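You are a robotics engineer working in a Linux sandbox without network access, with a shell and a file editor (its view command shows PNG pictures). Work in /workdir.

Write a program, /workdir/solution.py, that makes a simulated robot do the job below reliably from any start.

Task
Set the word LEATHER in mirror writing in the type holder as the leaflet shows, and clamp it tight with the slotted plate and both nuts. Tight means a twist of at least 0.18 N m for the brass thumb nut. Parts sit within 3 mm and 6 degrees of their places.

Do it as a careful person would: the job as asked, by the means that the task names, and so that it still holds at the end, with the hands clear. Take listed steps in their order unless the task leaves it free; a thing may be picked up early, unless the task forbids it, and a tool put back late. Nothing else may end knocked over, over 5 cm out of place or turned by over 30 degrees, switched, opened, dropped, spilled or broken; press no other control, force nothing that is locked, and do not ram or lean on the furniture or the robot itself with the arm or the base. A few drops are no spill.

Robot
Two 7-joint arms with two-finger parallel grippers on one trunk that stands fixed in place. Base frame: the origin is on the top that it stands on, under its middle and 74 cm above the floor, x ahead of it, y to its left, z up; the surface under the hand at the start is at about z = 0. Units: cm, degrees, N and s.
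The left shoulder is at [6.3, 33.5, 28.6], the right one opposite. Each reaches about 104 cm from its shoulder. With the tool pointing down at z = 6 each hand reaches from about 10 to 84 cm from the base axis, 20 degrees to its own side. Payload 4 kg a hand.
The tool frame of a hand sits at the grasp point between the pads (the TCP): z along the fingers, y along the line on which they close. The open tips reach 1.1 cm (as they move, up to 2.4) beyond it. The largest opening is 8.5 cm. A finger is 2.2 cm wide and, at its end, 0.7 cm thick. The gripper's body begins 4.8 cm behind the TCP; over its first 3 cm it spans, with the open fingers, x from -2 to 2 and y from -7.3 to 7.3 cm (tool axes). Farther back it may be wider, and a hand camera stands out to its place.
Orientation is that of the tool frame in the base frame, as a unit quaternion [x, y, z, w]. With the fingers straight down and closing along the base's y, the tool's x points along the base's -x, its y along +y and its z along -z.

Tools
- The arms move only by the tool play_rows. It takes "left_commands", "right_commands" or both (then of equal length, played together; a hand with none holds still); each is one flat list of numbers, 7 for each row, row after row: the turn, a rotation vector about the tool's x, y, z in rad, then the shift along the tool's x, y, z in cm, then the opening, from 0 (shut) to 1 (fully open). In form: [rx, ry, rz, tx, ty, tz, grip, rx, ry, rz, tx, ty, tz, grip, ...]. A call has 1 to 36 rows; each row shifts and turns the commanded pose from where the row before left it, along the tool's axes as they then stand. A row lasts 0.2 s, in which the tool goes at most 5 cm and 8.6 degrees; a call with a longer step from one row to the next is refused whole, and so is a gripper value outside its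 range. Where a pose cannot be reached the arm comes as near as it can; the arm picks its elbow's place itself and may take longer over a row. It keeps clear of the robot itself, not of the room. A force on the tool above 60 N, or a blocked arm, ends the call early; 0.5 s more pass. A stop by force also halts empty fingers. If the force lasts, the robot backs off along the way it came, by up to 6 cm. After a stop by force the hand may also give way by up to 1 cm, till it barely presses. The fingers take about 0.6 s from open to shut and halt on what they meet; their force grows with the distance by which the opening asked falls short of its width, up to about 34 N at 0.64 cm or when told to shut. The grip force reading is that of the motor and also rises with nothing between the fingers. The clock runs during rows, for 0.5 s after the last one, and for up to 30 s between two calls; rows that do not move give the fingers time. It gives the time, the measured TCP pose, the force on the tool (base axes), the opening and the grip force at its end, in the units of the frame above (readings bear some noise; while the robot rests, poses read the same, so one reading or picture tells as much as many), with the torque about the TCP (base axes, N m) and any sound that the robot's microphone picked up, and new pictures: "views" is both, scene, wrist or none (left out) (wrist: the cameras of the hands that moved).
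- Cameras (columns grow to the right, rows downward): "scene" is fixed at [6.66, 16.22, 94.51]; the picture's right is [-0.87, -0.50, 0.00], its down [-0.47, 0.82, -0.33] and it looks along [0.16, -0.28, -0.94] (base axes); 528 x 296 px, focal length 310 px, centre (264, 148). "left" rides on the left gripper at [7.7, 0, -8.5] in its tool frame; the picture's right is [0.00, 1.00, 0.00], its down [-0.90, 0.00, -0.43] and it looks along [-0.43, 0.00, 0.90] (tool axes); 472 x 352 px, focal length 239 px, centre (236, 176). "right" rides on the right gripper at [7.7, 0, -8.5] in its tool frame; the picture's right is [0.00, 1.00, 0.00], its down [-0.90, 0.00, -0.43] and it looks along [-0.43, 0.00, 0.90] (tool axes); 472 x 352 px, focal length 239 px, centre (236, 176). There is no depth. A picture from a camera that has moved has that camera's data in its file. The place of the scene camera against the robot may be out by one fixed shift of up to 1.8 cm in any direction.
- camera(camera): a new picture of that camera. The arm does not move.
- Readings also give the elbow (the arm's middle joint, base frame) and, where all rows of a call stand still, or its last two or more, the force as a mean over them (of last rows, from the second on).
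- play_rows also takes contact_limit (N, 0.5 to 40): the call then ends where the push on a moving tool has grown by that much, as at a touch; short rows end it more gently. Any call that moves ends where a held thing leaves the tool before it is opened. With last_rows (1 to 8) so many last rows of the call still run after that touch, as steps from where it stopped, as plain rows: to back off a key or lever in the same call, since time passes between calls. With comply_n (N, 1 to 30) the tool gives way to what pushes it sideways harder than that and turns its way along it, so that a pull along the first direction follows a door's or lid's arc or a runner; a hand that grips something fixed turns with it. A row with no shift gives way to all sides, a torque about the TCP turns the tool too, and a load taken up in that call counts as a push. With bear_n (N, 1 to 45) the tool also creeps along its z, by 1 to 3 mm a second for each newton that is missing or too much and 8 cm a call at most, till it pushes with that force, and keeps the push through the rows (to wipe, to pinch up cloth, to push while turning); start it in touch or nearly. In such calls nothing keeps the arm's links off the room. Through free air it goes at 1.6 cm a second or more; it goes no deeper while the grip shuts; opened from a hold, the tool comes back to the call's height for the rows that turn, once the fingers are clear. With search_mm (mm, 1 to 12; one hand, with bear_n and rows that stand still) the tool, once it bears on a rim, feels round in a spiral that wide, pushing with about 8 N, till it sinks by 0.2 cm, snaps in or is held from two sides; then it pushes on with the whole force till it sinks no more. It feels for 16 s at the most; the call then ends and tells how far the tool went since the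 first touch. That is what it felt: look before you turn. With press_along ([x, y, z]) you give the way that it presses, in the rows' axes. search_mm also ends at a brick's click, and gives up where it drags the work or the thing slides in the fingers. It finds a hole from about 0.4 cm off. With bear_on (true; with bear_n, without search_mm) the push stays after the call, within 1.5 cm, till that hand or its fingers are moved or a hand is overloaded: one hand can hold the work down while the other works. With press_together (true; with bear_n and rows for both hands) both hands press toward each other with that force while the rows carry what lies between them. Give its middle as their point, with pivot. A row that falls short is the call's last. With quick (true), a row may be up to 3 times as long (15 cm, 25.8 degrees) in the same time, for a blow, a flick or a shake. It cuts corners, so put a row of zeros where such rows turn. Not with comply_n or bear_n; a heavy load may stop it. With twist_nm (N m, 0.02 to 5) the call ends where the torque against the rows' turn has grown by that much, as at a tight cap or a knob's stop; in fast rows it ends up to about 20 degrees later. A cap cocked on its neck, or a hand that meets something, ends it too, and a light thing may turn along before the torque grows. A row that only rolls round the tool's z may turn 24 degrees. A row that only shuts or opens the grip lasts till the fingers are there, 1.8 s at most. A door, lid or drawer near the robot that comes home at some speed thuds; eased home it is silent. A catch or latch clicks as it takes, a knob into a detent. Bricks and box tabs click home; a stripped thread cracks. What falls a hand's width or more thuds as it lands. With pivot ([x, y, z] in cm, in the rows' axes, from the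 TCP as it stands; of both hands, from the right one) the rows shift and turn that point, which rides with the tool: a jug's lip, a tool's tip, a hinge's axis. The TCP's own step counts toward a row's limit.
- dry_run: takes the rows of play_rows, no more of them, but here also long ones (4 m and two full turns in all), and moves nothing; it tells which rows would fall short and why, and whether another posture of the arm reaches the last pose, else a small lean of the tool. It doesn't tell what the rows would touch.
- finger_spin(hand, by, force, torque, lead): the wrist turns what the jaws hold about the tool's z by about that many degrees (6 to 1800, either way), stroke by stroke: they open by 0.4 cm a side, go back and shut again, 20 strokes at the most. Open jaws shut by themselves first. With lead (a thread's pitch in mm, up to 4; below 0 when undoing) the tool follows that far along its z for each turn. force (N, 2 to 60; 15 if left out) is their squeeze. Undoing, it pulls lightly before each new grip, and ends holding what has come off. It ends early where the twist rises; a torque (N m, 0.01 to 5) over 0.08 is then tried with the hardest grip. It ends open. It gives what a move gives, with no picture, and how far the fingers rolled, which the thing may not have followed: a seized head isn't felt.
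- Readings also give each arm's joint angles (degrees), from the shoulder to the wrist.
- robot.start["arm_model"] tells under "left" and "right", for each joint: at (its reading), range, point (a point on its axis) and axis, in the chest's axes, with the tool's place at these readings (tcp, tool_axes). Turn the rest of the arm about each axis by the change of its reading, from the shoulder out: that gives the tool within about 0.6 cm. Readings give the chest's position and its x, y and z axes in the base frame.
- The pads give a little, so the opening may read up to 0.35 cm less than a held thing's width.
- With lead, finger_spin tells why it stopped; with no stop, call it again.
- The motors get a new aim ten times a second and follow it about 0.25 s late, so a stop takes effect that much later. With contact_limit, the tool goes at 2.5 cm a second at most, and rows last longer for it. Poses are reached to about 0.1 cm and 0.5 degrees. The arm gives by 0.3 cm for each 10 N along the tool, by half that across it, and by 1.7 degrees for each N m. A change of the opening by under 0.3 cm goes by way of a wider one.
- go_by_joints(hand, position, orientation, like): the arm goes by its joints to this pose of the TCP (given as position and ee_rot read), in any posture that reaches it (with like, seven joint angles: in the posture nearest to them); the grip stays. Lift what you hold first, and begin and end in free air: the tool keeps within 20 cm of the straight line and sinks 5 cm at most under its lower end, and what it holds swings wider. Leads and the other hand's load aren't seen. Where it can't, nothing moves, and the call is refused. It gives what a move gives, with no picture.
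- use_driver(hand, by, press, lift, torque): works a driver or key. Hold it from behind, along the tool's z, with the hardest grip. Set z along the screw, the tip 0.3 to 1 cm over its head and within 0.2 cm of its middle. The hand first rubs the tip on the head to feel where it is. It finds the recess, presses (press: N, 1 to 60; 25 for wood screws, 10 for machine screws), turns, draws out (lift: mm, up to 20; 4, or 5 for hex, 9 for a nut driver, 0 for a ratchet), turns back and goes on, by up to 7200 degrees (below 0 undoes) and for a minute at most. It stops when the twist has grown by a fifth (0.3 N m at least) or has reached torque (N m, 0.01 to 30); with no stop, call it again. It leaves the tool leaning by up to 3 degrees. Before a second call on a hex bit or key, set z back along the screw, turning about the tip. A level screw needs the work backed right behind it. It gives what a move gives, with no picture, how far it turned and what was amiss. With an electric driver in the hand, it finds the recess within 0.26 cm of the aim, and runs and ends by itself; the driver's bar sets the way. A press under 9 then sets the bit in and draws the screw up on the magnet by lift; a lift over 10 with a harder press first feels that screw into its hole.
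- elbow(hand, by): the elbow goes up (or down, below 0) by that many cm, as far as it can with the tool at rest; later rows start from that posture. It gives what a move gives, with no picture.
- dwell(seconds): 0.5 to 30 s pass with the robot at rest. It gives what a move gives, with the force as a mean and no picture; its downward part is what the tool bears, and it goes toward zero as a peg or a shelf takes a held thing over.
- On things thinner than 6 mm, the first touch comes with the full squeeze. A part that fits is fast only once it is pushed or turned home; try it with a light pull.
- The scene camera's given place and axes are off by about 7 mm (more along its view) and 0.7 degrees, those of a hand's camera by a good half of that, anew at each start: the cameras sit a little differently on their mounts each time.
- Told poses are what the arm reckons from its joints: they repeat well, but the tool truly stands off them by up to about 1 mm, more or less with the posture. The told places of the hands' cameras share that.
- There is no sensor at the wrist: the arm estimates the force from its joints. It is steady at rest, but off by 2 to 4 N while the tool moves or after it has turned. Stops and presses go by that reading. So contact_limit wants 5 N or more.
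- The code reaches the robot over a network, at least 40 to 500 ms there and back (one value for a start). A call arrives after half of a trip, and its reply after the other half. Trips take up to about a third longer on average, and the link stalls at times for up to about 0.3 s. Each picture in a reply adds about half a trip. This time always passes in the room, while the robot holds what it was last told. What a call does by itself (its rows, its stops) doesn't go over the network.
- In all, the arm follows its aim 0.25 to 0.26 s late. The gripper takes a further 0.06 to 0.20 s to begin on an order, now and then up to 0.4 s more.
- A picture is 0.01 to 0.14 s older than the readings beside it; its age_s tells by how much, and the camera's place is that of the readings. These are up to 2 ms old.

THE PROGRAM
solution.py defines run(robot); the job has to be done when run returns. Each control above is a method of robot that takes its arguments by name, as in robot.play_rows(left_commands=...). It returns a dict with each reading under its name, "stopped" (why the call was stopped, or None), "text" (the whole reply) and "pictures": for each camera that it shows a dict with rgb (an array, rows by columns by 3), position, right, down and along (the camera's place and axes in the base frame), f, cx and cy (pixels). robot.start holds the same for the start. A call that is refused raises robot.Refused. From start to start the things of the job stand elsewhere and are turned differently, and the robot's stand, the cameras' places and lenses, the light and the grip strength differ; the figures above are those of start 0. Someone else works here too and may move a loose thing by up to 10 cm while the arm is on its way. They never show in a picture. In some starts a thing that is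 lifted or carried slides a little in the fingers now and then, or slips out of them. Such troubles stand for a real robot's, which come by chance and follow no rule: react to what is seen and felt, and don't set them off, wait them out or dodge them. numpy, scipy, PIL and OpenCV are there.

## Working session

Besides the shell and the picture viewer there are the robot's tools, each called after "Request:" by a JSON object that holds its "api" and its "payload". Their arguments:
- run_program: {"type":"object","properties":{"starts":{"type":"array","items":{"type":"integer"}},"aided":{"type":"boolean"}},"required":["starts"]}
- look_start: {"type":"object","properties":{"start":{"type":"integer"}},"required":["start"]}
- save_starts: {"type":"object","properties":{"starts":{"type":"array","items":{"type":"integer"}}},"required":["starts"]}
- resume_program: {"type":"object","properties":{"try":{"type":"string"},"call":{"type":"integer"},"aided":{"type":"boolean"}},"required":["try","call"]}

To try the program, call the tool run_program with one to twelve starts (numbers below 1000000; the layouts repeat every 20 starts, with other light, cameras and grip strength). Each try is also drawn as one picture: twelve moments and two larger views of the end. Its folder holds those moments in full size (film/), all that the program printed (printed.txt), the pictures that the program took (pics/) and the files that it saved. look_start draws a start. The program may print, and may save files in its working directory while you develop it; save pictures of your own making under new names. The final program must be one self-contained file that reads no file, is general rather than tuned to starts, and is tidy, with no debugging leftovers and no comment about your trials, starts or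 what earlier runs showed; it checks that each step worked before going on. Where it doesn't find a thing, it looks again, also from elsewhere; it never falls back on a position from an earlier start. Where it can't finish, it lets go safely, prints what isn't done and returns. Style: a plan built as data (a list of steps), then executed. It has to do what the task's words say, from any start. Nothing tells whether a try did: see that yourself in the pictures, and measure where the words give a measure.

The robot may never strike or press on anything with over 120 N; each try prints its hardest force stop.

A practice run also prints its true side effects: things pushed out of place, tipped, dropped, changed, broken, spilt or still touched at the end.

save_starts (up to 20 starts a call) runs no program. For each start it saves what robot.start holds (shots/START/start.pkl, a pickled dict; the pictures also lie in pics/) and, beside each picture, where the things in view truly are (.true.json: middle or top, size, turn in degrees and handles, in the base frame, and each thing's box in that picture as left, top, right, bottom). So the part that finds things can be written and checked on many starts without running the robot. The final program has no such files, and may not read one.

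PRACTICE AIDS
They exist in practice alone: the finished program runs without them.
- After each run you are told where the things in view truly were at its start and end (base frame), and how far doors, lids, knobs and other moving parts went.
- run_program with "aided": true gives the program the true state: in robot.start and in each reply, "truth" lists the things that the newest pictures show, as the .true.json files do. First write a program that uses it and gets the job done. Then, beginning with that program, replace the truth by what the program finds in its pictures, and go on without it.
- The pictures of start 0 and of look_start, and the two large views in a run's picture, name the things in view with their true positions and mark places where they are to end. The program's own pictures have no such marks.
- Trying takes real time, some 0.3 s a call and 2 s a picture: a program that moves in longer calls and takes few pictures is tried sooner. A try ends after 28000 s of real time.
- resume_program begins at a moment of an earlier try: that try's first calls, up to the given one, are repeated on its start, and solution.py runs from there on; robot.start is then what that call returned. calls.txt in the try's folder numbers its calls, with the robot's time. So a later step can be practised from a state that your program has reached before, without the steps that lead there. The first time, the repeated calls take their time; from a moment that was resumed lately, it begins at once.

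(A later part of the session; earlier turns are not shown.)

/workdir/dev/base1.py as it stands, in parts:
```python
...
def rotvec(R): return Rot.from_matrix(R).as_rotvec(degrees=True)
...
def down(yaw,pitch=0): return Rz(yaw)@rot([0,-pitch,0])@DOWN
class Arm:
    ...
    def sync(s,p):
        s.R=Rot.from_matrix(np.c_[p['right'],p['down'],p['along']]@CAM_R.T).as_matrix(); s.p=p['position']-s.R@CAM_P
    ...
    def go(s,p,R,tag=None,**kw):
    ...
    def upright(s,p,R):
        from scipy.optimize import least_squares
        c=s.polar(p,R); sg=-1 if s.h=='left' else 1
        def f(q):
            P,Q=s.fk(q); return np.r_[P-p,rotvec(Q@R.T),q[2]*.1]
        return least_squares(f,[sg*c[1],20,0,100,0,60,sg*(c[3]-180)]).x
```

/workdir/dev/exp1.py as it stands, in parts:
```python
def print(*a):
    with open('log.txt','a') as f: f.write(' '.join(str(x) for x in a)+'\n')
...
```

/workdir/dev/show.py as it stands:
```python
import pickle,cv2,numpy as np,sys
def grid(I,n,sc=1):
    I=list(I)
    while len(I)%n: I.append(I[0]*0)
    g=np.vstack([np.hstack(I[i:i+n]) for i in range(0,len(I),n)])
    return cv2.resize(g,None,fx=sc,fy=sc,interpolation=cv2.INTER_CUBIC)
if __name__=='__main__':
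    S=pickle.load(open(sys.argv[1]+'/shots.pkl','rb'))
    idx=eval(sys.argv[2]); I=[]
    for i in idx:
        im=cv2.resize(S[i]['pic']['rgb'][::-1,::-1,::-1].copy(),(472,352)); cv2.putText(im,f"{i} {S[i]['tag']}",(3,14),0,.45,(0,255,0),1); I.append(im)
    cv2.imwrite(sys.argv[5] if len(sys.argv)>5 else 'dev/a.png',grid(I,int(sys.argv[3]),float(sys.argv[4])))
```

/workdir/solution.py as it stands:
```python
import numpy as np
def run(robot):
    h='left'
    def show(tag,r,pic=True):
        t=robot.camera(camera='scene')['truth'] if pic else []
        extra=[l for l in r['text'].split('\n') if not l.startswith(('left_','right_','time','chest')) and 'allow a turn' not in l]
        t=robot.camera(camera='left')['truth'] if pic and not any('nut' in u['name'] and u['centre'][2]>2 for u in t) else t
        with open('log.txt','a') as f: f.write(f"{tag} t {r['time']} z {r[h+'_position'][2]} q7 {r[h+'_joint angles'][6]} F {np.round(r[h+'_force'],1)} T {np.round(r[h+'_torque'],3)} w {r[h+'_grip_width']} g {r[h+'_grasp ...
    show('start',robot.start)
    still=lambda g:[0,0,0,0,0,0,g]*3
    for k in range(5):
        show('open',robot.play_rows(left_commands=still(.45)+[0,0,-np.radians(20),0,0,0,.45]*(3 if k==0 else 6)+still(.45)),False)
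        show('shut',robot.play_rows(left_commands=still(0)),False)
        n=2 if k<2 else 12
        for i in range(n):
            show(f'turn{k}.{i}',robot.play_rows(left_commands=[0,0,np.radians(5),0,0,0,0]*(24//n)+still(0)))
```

```bash
cd /workdir && cat runs/010*/log.txt | cut -c1-220; python -c "
import pickle
d=pickle.load(open('shots/0/start.pkl','rb')); print(d['arm_model'])"
```

```text
start t 381.3 z 5.4 q7 163.4 F [-1.   1.6 -6.9] T [ 0.04  0.   -0.03] w 3.71 g 0.0 [(3.4, 112.0)] ['fingers rolled: 900.0', 'strokes: 6']
open t 384.0 z 5.49 q7 132.6 F [-0.7  1.5 -5.5] T [-0.01  0.21  0.28] w 3.85 g 0.0 [] []
shut t 385.6 z 5.49 q7 132.6 F [-0.9  2.6 -5.1] T [-0.02 -0.03  0.28] w 2.55 g 26.4 [] []
turn0.0 t 389.2 z 5.47 q7 169.3 F [-1.6  1.8 -7.2] T [ 0.   -0.08 -0.07] w 2.55 g 27.2 [(3.4, 53.0)] []
turn0.1 t 392.0 z 5.61 q7 175.2 F [-0.5 -1.7 -5. ] T [ 0.1  -0.03  0.04] w 2.42 g 26.6 [(3.4, 39.0)] ['left hand out of reach, approached as far as the arm can: row 7 (row 7: joint 6, 7 at its end (1 is at the shoulder);
open t 396.1 z 5.48 q7 71.9 F [-0.1  1.4 -4.5] T [-0.04  0.07  0.08] w 3.85 g 0.0 [] []
shut t 397.7 z 5.45 q7 71.4 F [ 0.2 -0.3 -4.5] T [-0.04  0.2   0.06] w 2.55 g 26.6 [] []
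turn1.0 t 401.3 z 5.44 q7 126.2 F [ 0.2  3.2 -6.4] T [-0.06 -0.34 -0.11] w 2.55 g 27.0 [(3.4, -22.0)] []
turn1.1 t 405.7 z 5.54 q7 175.2 F [ 2.  -0.6 -7.8] T [0.15 0.04 0.  ] w 2.42 g 26.8 [(3.4, -96.0)] []
open t 409.9 z 5.48 q7 78.9 F [-0.8  0.5 -3.6] T [-0.05  0.08  0.11] w 3.85 g 0.0 [] []
shut t 411.3 z 5.48 q7 78.9 F [-0.6  1.  -3.5] T [-0.12  0.03  0.09] w 2.55 g 26.8 [] []
turn2.0 t 412.9 z 5.47 q7 87.2 F [-0.5  1.8 -3. ] T [-0.33  0.18 -0.06] w 2.55 g 26.6 [(3.4, -106.0)] []
turn2.1 t 414.7 z 5.47 q7 95.6 F [-0.5  1.3 -3.3] T [-0.08 -0.01  0.02] w 2.55 g 26.9 [(3.4, -116.0)] []
turn2.2 t 416.6 z 5.47 q7 104.0 F [ 0.1  1.5 -5.2] T [ 0.02 -0.02 -0.02] w 2.55 g 26.7 [(3.4, -126.0)] []
turn2.3 t 418.4 z 5.46 q7 112.6 F [ 0.1  2.6 -4.1] T [ 0.1  -0.04 -0.12] w 2.55 g 27.0 [(3.4, -136.0)] []
turn2.4 t 420.2 z 5.46 q7 121.8 F [ 0.8  2.2 -5. ] T [0.16 0.33 0.05] w 2.55 g 26.2 [(3.4, -146.0)] []
turn2.5 t 422.0 z 5.45 q7 130.6 F [ 0.7  3.6 -4.5] T [-0.03  0.06  0.21] w 2.55 g 27.1 [(3.4, -156.0)] []
turn2.6 t 423.9 z 5.45 q7 139.7 F [ 0.2  2.5 -4.9] T [0.24 0.06 0.14] w 2.55 g 26.6 [(3.4, -166.0)] []
turn2.7 t 425.7 z 5.44 q7 148.6 F [ 2.4  4.2 -6.1] T [ 0.05  0.1  -0.1 ] w 2.55 g 26.5 [(3.4, -176.0)] []
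turn2.8 t 427.5 z 5.46 q7 157.5 F [ 2.3  4.9 -6. ] T [0.03 0.03 0.1 ] w 2.55 g 26.8 [(3.4, 174.0)] []
turn2.9 t 429.3 z 5.46 q7 166.6 F [-0.1  4.5 -7.5] T [ 0.31 -0.35  0.15] w 2.55 g 26.9 [(3.4, 164.0)] []
turn2.10 t 431.2 z 5.46 q7 175.5 F [ 1.3  3.3 -7.5] T [ 0.34 -0.09  0.07] w 2.55 g 26.5 [(3.4, 153.0)] []
turn2.11 t 433.6 z 5.53 q7 175.4 F [ 1.  -1.1 -7.1] T [-0.08 -0.09  0.19] w 2.42 g 27.3 [(3.3, 129.0)] []
open t 437.6 z 5.43 q7 78.8 F [ 0.6  0.9 -3.9] T [-0.02  0.1   0.08] w 3.85 g 0.1 [] []
shut t 439.0 z 5.41 q7 78.8 F [ 0.4  0.2 -3.8] T [-0.13  0.16  0.08] w 2.55 g 26.5 [] []
turn3.0 t 440.6 z 5.41 q7 87.0 F [-0.8  1.8 -4.6] T [-0.07 -0.1   0.08] w 2.55 g 26.6 [(3.3, 120.0)] []
turn3.1 t 442.4 z 5.41 q7 95.4 F [-1.3  0.8 -6.2] T [-0.25 -0.25  0.01] w 2.55 g 26.6 [(3.3, 110.0)] []
turn3.2 t 444.2 z 5.4 q7 104.0 F [-0.1  1.2 -4.8] T [ 0.13  0.18 -0.02] w 2.55 g 26.6 [(3.3, 99.0)] []
turn3.3 t 446.1 z 5.4 q7 113.2 F [ 0.   2.1 -5.6] T [ 0.02 -0.04  0.02] w 2.55 g 26.8 [(3.3, 89.0)] []
turn3.4 t 447.8 z 5.43 q7 122.1 F [ 0.9  3.6 -5.3] T [0.12 0.15 0.1 ] w 2.55 g 27.2 [(3.3, 79.0)] []
turn3.5 t 449.6 z 5.43 q7 131.1 F [ 1.1  3.2 -5. ] T [ 0.08 -0.05 -0.01] w 2.55 g 26.7 [(3.3, 69.0)] []
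turn3.6 t 451.5 z 5.43 q7 139.8 F [ 0.   2.1 -5.4] T [-0.04 -0.26  0.05] w 2.55 g 27.0 [(3.3, 59.0)] []
turn3.7 t 453.3 z 5.43 q7 148.9 F [ 1.5  3.6 -5.4] T [ 0.07  0.15 -0.02] w 2.55 g 26.6 [(3.3, 49.0)] []
turn3.8 t 455.2 z 5.43 q7 158.1 F [ 2.   5.5 -6.8] T [ 0.06 -0.14  0.06] w 2.55 g 26.8 [(3.3, 39.0)] []
turn3.9 t 457.0 z 5.42 q7 166.9 F [ 3.3  1.1 -6.1] T [0.31 0.2  0.13] w 2.55 g 26.4 [(3.3, 29.0)] []
turn3.10 t 458.8 z 5.42 q7 175.2 F [ 2.3  3.1 -8. ] T [ 0.29 -0.03  0.08] w 2.55 g 26.8 [(3.3, 19.0)] []
turn3.11 t 461.2 z 5.48 q7 175.2 F [ 2.7  2.3 -7.7] T [ 0.1  -0.23  0.04] w 2.59 g 26.9 [(3.3, 12.0)] []
open t 465.1 z 5.49 q7 79.1 F [-1.2  0.7 -3.4] T [-0.02 -0.13  0.12] w 3.88 g 0.1 [] []
shut t 466.8 z 5.48 q7 79.1 F [-1.6 -0.3 -3.6] T [ 0.11 -0.31  0.1 ] w 2.55 g 26.7 [] []
turn4.0 t 468.4 z 5.49 q7 87.1 F [-1.5  1.1 -3.6] T [-0.13 -0.1   0.  ] w 2.45 g 27.0 [(3.3, 12.0)] []
turn4.1 t 470.2 z 5.49 q7 95.4 F [-1.9  0.3 -4.8] T [ 0.21 -0.18  0.21] w 2.42 g 27.5 [(3.3, 6.0)] []
turn4.2 t 472.0 z 5.48 q7 103.9 F [ 1.4  2.3 -5. ] T [0.13 0.1  0.2 ] w 2.45 g 27.0 [(3.3, -4.0)] []
turn4.3 t 473.8 z 5.47 q7 112.7 F [ 0.5  1.9 -4.7] T [0.34 0.04 0.47] w 2.52 g 26.5 [(3.3, -7.0)] []
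turn4.4 t 475.6 z 5.46 q7 121.8 F [ 1.3  2.8 -5.6] T [0.21 0.02 0.13] w 2.59 g 26.8 [(3.3, -8.0)] []
turn4.5 t 477.5 z 5.45 q7 130.8 F [ 1.5  2.6 -6.5] T [ 0.03 -0.06  0.02] w 2.55 g 26.6 [(3.3, -8.0)] []
turn4.6 t 479.3 z 5.47 q7 140.0 F [ 2.   1.  -7.1] T [0.39 0.18 0.01] w 2.48 g 26.2 [(3.3, -8.0)] []
turn4.7 t 481.1 z 5.46 q7 148.5 F [ 2.7  1.6 -7.2] T [ 0.12 -0.01  0.2 ] w 2.45 g 27.0 [(3.3, -8.0)] []
turn4.8 t 482.9 z 5.47 q7 157.2 F [ 1.3  3.3 -6.6] T [-0.16  0.03  0.25] w 2.55 g 26.7 [(3.3, -9.0)] []
turn4.9 t 484.7 z 5.45 q7 166.5 F [ 0.8  2.7 -7.2] T [0.11 0.05 0.11] w 2.59 g 26.3 [(3.3, -9.0)] []
turn4.10 t 486.5 z 5.47 q7 175.2 F [ 1.6  1.4 -7.9] T [ 0.05 -0.14 -0.2 ] w 2.55 g 26.7 [(3.3, -9.0)] []
turn4.11 t 488.9 z 5.59 q7 175.5 F [ 2.   0.9 -4.8] T [ 0.26  0.14 -0.16] w 2.45 g 26.7 [(3.3, -9.0)] []
{'left': {'at': [32.83, 42.98, -8.83, 45.97, 6.0, 91.37, 140.83], 'range': [[-175.0, 175.0], [-126.0, 126.0], [-175.0, 175.0], [2.0, 145.0], [-175.0, 175.0], [-117.0, 117.0], [-175.0, 175.0]], 'point': [[6.0, 33.0, -12.83], [6.29, 33.45, 0.0], [18.69, 26.21, 15.39], [30.34, 17.94, 30.85], [46.09, 4.29, 31.42], [54.29, -2.41, 31.67], [54.28, -2.43, 14.93]], 'axis': [[0.0, 0.0, -1.0], [0.5422, 0.8402, 0.0], [0.5729, -0.3697, 0.7315], [0.6301, 0.7694, -0.1046], [0.775, -0.6315, 0.024], [0.6317, 0.7753, -0.0002], [-0.0001, -0.0001, -1.0]], 'slides': [False, False, False, False, False, False, False], 'tcp': [54.28, -2.43, 0.72], 'tool_axes': [[-1.0, 0.0001, 0.0001], [0.0001, 1.0, -0.0001], [-0.0001, -0.0001, -1.0]]}, 'right': {'at': [-100.71, -29.65, -62.77, 112.62, -26.44, 82.82, -135.11], 'range': [[-175.0, 175.0], [-126.0, 126.0], [-175.0, 175.0], [2.0, 145.0], [-175.0, 175.0], [-117.0, 117.0], [-175.0, 175.0]], 'point': [[6.0, -33.0, -12.83], [5.47, -32.9, 0.0],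 [6.78, -22.55, 18.29], [9.09, -11.9, 36.29], [24.12, -26.06, 33.4], [31.58, -33.46, 32.07], [31.62, -33.42, 15.33]], 'axis': [[0.0, 0.0, 1.0], [0.9826, -0.1858, 0.0], [-0.0919, -0.4862, -0.869], [0.5931, 0.6743, -0.4399], [-0.703, 0.7001, 0.1252], [0.7058, 0.7084, 0.0021], [-0.0014, -0.0016, 1.0]], 'slides': [False, False, False, False, False, False, False], 'tcp': [31.64, -33.4, 1.12], 'tool_axes': [[-1.0, 0.0002, -0.0014], [0.0002, 1.0, 0.0016], [0.0014, 0.0016, -1.0]]}}
```

```bash
cd /workdir && (cat dev/base1.py; python -c "
import pickle
d=pickle.load(open('shots/10/start.pkl','rb')); print('MODEL=',d['arm_model']); print('CHEST=',list(d['chest position']))"; cat <<'EOF'
def run(robot):
    h='left'
    def show(tag,r,pic=True):
        extra=[l for l in r['text'].split('\n') if not l.startswith(('left_','right_','time','chest')) and 'allow a turn' not in l]
        t=robot.camera(camera='left')['truth'] if pic else []
        with open('log.txt','a') as f: f.write(f"{tag} t {r['time']} p {r[h+'_position']} q {np.round(r[h+'_joint angles'])} e {np.round(r[h+'_elbow'])} T {np.round(r[h+'_torque'],3)} w {r[h+'_grip_width']} {[(u['centre'][2],u['yaw']) for u in t if 'nut' in u['name'] and u['centre'][2]>2]} {extra}\n")
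    show('start',robot.start)
    for tq in(.1,.15,.2,.25,.3,.3,.35,.4,.5,.7):
        show(f'spin {tq}',robot.finger_spin(hand=h,by=720 if tq==.1 else 45,force=15,torque=tq,lead=1))
    r=robot.play_rows(left_commands=[0,0,0,0,0,-2,.5]*4,views='wrist')
    robot.start.update(r,arm_model=MODEL); robot.start['chest position']=CHEST
    a=Arm(robot,h,[])
    for p,yaw in(([30,-4,14],90),([30,4,14],90),([40,-20,14],30),([40,20,14],200),([15,0,14],200),([30,4,14],-90),([30,4,9],-90),([30,4,7],-90),([30.1,4,7],-90)):
        p=np.array(p,float);Q=down(yaw); q=a.upright(p,Q)
        try:
            r=robot.go_by_joints(hand=a.h,position=list(p),orientation=list(Rot.from_matrix(Q).as_quat()),like=list(q)); a.last=r
            a.sync(robot.camera(camera=h)['pictures'][h]); show(f'joints {p} {yaw} like {np.round(q)} err {a.p-p} {rotvec(a.R@Q.T)}',r,False)
        except robot.Refused as e: print('refused',p,e)
    a.go([30,4,14],down(-90));show('rows',a.go([25,-10,14],down(0)),False)
    show('elbow',robot.elbow(hand=h,by=20),False)
    show('elbow',robot.elbow(hand=h,by=-3),False)
    show('elbow',robot.elbow(hand=h,by=20),False)
EOF
) > solution.py; python -c "import solution"
```

```text
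(no output)
```

Request:
{"api": "resume_program", "payload": {"try": "009_start10", "call": 183, "aided": true}}

```text
start 10: the program ran to its end; ended at 584 s after 45 calls; force stops 0; side effects: none; picture: runs/011_start10/film.png
truly, at the start (base frame, cm): letter l type middle [39.6, 34.2, 1.4], turned 92.0 degrees; letter e type middle [38.2, -23.4, 1.4], turned 133.0 degrees; letter a type middle [21.4, -20.4, 1.4], turned -86.0 degrees; letter t type middle [18.7, 11.2, 1.4], turned -91.0 degrees; letter h type middle [35.8, 29.9, 1.4], turned -25.0 degrees; letter e type middle [35.6, -12.8, 1.4], turned -55.0 degrees; letter r type middle [26.1, 29.9, 1.4], turned -156.0 degrees; slotted plate middle [38.9, 22.2, 1.7], turned -1.0 degrees; brass thumb nut middle [20.8, 0.8, 0.6], turned 144.0 degrees; brass thumb nut middle [22.3, 5.8, 0.6], turned -178.0 degrees; black zip middle [34.0, 50.3, 1.7], turned 0.0 degrees; white stiffener frame middle [34.0, 43.7, 1.5], turned 0.0 degrees; letter v type middle [38.8, 0.1, 2.0], turned -90.0 degrees; zip rest middle [34.0, 47.0, 0.7], turned -90.0 degrees; letter m type middle [44.2, 6.7, 2.0], turned -90.0 degrees; type board middle [41.5, 4.5, 0.5], turned -90.0 degrees
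truly, at the end (base frame, cm): letter l type middle [30.0, 0.0, 3.0], turned -90.0 degrees; letter e type middle [30.0, 1.3, 3.0], turned -90.0 degrees; letter a type middle [30.0, 2.8, 3.0], turned -90.0 degrees; letter t type middle [30.0, 4.4, 3.0], turned -90.0 degrees; letter h type middle [30.0, 5.9, 3.0], turned -90.0 degrees; letter e type middle [30.0, 7.4, 3.0], turned -90.0 degrees; letter r type middle [30.0, 8.8, 3.0], turned -90.0 degrees; slotted plate middle [30.0, 4.4, 2.5], turned -90.0 degrees; brass thumb nut middle [30.0, -4.1, 3.3], turned -20.0 degrees; brass thumb nut middle [22.3, 5.8, 0.6], turned -178.0 degrees; letter v type middle [38.8, 0.1, 2.0], turned -90.0 degrees; type board middle [41.5, 4.5, 0.5], turned -90.0 degrees; letter m type middle [44.2, 6.7, 2.0], turned -90.0 degrees; plate rest middle [38.9, 22.2, 0.7], turned -91.0 degrees; leaflet middle [62.6, -0.1, 13.3], turned -90.0 degrees
left None [30.  4. 14.] err [0. 0. 0.] [0. 0. 0.] q [  52.   22.    2.  114.   -1.   44. -139.] elb [16. 21. 68.] t 569.1 []
left None [ 25. -10.  14.] err [0. 0. 0.] [0. 0. 0.] q [ 29.  50. -66.  95.  49.  68.  73.] elb [34. 18. 56.] t 576.4 []
```

```bash
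cd /workdir && cat runs/011*/log.txt | cut -c1-420
```

```text
start t 381.3 p [30.03, -4.13, 5.4] q [ 22.  56. -61. 104.  58.  59. 163.] e [39. 21. 53.] T [ 0.04  0.   -0.03] w 3.71 [(3.4, 112.0)] ['fingers rolled: 900.0', 'strokes: 6']
spin 0.1 t 433.9 p [30.06, -4.06, 5.26] q [ 39.  42. -28. 105.  29.  41.  44.] e [28. 16. 60.] T [-0.2  -0.14  0.13] w 3.64 [(3.3, 30.0)] ['fingers rolled: 436.0', 'strokes: 5', 'stopped: the twist at the wrist rose to the torque asked for']
spin 0.15 t 445.8 p [30.06, -4.06, 5.26] q [ 38.  43. -30. 105.  32.  42.  50.] e [29. 16. 60.] T [-0.13  0.34 -0.02] w 3.71 [(3.3, 21.0)] ['fingers rolled: 2.0', 'strokes: 2', 'stopped: the twist at the wrist rose to the torque asked for']
spin 0.2 t 457.8 p [30.08, -4.05, 5.25] q [ 36.  43. -32. 105.  34.  42.  58.] e [29. 17. 60.] T [-0.31  0.11  0.08] w 3.71 [(3.3, 12.0)] ['fingers rolled: 1.0', 'strokes: 2', 'stopped: the twist at the wrist rose to the torque asked for']
spin 0.25 t 470.0 p [30.07, -4.06, 5.24] q [ 35.  44. -34. 105.  36.  43.  63.] e [30. 17. 59.] T [-0.17  0.21  0.12] w 3.71 [(3.3, 5.0)] ['fingers rolled: 1.0', 'strokes: 2', 'stopped: the twist at the wrist rose to the torque asked for']
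spin 0.3 t 481.9 p [30.08, -4.04, 5.21] q [ 34.  44. -36. 106.  38.  43.  68.] e [30. 17. 59.] T [-0.05 -0.09  0.05] w 3.71 [(3.3, -2.0)] ['fingers rolled: 1.0', 'strokes: 2', 'stopped: the twist at the wrist rose to the torque asked for']
spin 0.3 t 493.6 p [30.08, -4.02, 5.19] q [ 34.  44. -37. 106.  39.  43.  70.] e [31. 17. 59.] T [-0.35  0.22 -0.16] w 3.71 [(3.3, -6.0)] ['fingers rolled: 1.0', 'strokes: 2', 'stopped: the twist at the wrist rose to the torque asked for']
spin 0.35 t 505.8 p [30.04, -4.07, 5.14] q [ 32.  45. -39. 106.  41.  44.  77.] e [31. 18. 59.] T [0.03 0.07 0.15] w 3.64 [(3.3, -10.0)] ['fingers rolled: 2.0', 'strokes: 2', 'stopped: the twist at the wrist rose to the torque asked for']
spin 0.4 t 513.9 p [29.55, -3.84, 5.16] q [ 27.  49. -49. 107.  51.  48. 112.] e [34. 20. 57.] T [-0.1  -0.08  0.03] w 3.71 [(3.3, -12.0)] ['fingers rolled: 45.0', 'strokes: 1']
spin 0.5 t 521.5 p [29.86, -3.85, 5.13] q [ 23.  53. -57. 106.  58.  54. 153.] e [37. 21. 54.] T [ 0.02 -0.03  0.02] w 3.64 [(3.3, -16.0)] ['fingers rolled: 45.0', 'strokes: 1']
spin 0.7 t 535.1 p [29.94, -4.09, 5.2] q [ 24.  52. -55. 106.  56.  54. 145.] e [36. 20. 55.] T [0.17 0.04 0.01] w 3.67 [(3.3, -20.0)] ['fingers rolled: 45.0', 'strokes: 1']
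joints [30. -4. 14.] 90 like [ 57.  29.   0. 102.  -0.  49.  33.] err [-0.03 -0.05 -0.01] [ 0.12 -0.14 -0.15] t 543.7 p [30.01, -4.01, 13.95] q [ 56.  29.  -2. 102.   1.  49.  32.] e [18. 17. 65.] T [-0.32 -0.22  0.04] w 4.23 [] []
joints [30.  4. 14.] 90 like [ 50.  22.   0. 114.   0.  44.  40.] err [-0.07 -0.02  0.05] [ 0.04 -0.14 -0.18] t 545.2 p [29.98, 3.97, 14.01] q [ 51.  22.   0. 114.  -0.  44.  40.] e [16. 21. 68.] T [0.04 0.14 0.04] w 4.27 [] []
joints [ 40. -20.  14.] 30 like [57. 52. -0. 56. -0. 72. 93.] err [-0.04 -0.04  0.01] [ 0.06 -0.12 -0.16] t 548.9 p [39.96, -20.03, 13.93] q [56. 52. -2. 56.  2. 72. 92.] e [25.  6. 55.] T [-0.11  0.06  0.15] w 4.23 [] []
joints [40. 20. 14.] 200 like [ 21.  21.   0. 116.   0.  43. -41.] err [-0.01 -0.02 -0.  ] [-0.11  0.01 -0.26] t 556.6 p [40.03, 19.97, 13.96] q [ 21.  21.   0. 116.  -0.  43. -40.] e [20. 28. 68.] T [-0.24  0.1   0.08] w 4.27 [] []
joints [15.  0. 14.] 200 like [ 75.  18.  -0. 120.   0.  42. -95.] err [-0.06 -0.04  0.01] [-0.   -0.1  -0.16] t 560.3 p [14.96, -0.04, 13.98] q [ 74.  19.  -1. 120.   0.  41. -95.] e [10. 20. 69.] T [-0.4  -0.11  0.09] w 4.27 [] []
joints [30.  4. 14.] -90 like [  50.   22.   -0.  114.    0.   44. -140.] err [-0.02 -0.06  0.03] [ 0.1  -0.07  0.13] t 563.6 p [30.02, 3.95, 13.99] q [  51.   22.    1.  114.   -0.   44. -140.] e [16. 21. 67.] T [-0.43 -0.16  0.15] w 4.27 [] []
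joints [30.  4.  9.] -90 like [  50.   28.    0.  117.   -0.   35. -140.] err [-0.02 -0.03  0.01] [ 0.15 -0.06  0.08] t 565.1 p [30.02, 3.98, 8.96] q [  51.   28.    1.  117.   -1.   35. -140.] e [19. 18. 66.] T [-0.29  0.14  0.13] w 4.23 [] []
joints [30.  4.  7.] -90 like [  50.   30.    0.  118.   -0.   31. -140.] err [-0.06 -0.    0.02] [ 0.11 -0.08  0.09] t 566.3 p [29.98, 4.01, 7.0] q [  51.   30.    1.  118.   -1.   31. -139.] e [20. 17. 65.] T [-0.29  0.36  0.1 ] w 4.23 [] []
joints [30.1  4.   7. ] -90 like [  50.   31.    0.  118.   -0.   31. -140.] err [-0.03 -0.02 -0.  ] [ 0.09 -0.08  0.08] t 567.4 p [30.11, 4.02, 6.93] q [  51.   31.    1.  118.   -1.   31. -139.] e [20. 17. 65.] T [-0.06  0.22  0.03] w 4.27 [] []
rows t 576.4 p [25.02, -9.98, 13.96] q [ 29.  50. -66.  95.  49.  68.  73.] e [34. 18. 56.] T [ 0.08  0.26 -0.13] w 8.47 [] []
elbow t 579.3 p [25.03, -10.0, 14.04] q [ 65.  32.  -1.  96.   0.  52. 114.] e [16. 13. 64.] T [-0.24  0.14  0.07] w 8.47 [] ['left hand out of reach, approached as far as the arm can: row 1']
elbow t 581.5 p [25.04, -10.0, 14.01] q [ 40.  39. -41.  95.  29.  57.  89.] e [26. 17. 62.] T [ 0.02  0.13 -0.06] w 8.47 [] []
elbow t 583.5 p [25.08, -9.98, 14.03] q [ 61.  32.  -7.  96.   5.  52. 110.] e [17. 14. 64.] T [ 0.03 -0.1   0.13] w 8.47 [] ['left hand out of reach, approached as far as the arm can: row 1']
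```

```bash
cd /workdir
cat > dev/t4.py <<'EOF'
import pickle,cv2,numpy as np,glob
from show import grid
I=[]
for f,i in (('20',22),('21',9),('24',19),('27',18),('31',9),('35',20),('38',8)):
    S=pickle.load(open(f'runs/007_start{f}/shots.pkl','rb')); im=cv2.resize(S[i]['pic']['rgb'][::-1,::-1].copy(),(472,352))
    l=np.log(cv2.GaussianBlur(im.astype(np.float32),(0,0),.7)+8); rg=l[...,0]-l[...,1]; gb=l[...,1]-l[...,2]
    m=im.sum(2)>np.median(im.sum(2)); a,b=np.median(rg[m]),np.median(gb[m]); print(f,a,b,np.median(im[m],0))
    rg-=a; gb-=b
    g=lambda x:cv2.cvtColor(np.clip(x,0,255).astype(np.uint8),cv2.COLOR_GRAY2BGR)
    I+=[im[...,::-1],g(100+gb*200),g(100+rg*300),g(100+(gb-1.5*rg)*300)]
cv2.imwrite('dev/a.png',grid(I,4,.75))
EOF
python dev/t4.py
```

```text
20 0.054088593 0.095875025 [199. 189. 171.]
21 0.09289956 0.2016859 [193. 175. 143.]
24 0.08333397 0.18923187 [188. 172. 142.]
27 0.08054638 0.20604873 [158. 144. 119.]
31 0.06938505 0.16838408 [170. 159. 136.]
35 0.072361946 0.14418602 [152. 141. 124.]
38 0.03651142 0.15129828 [170. 163. 140.]
```

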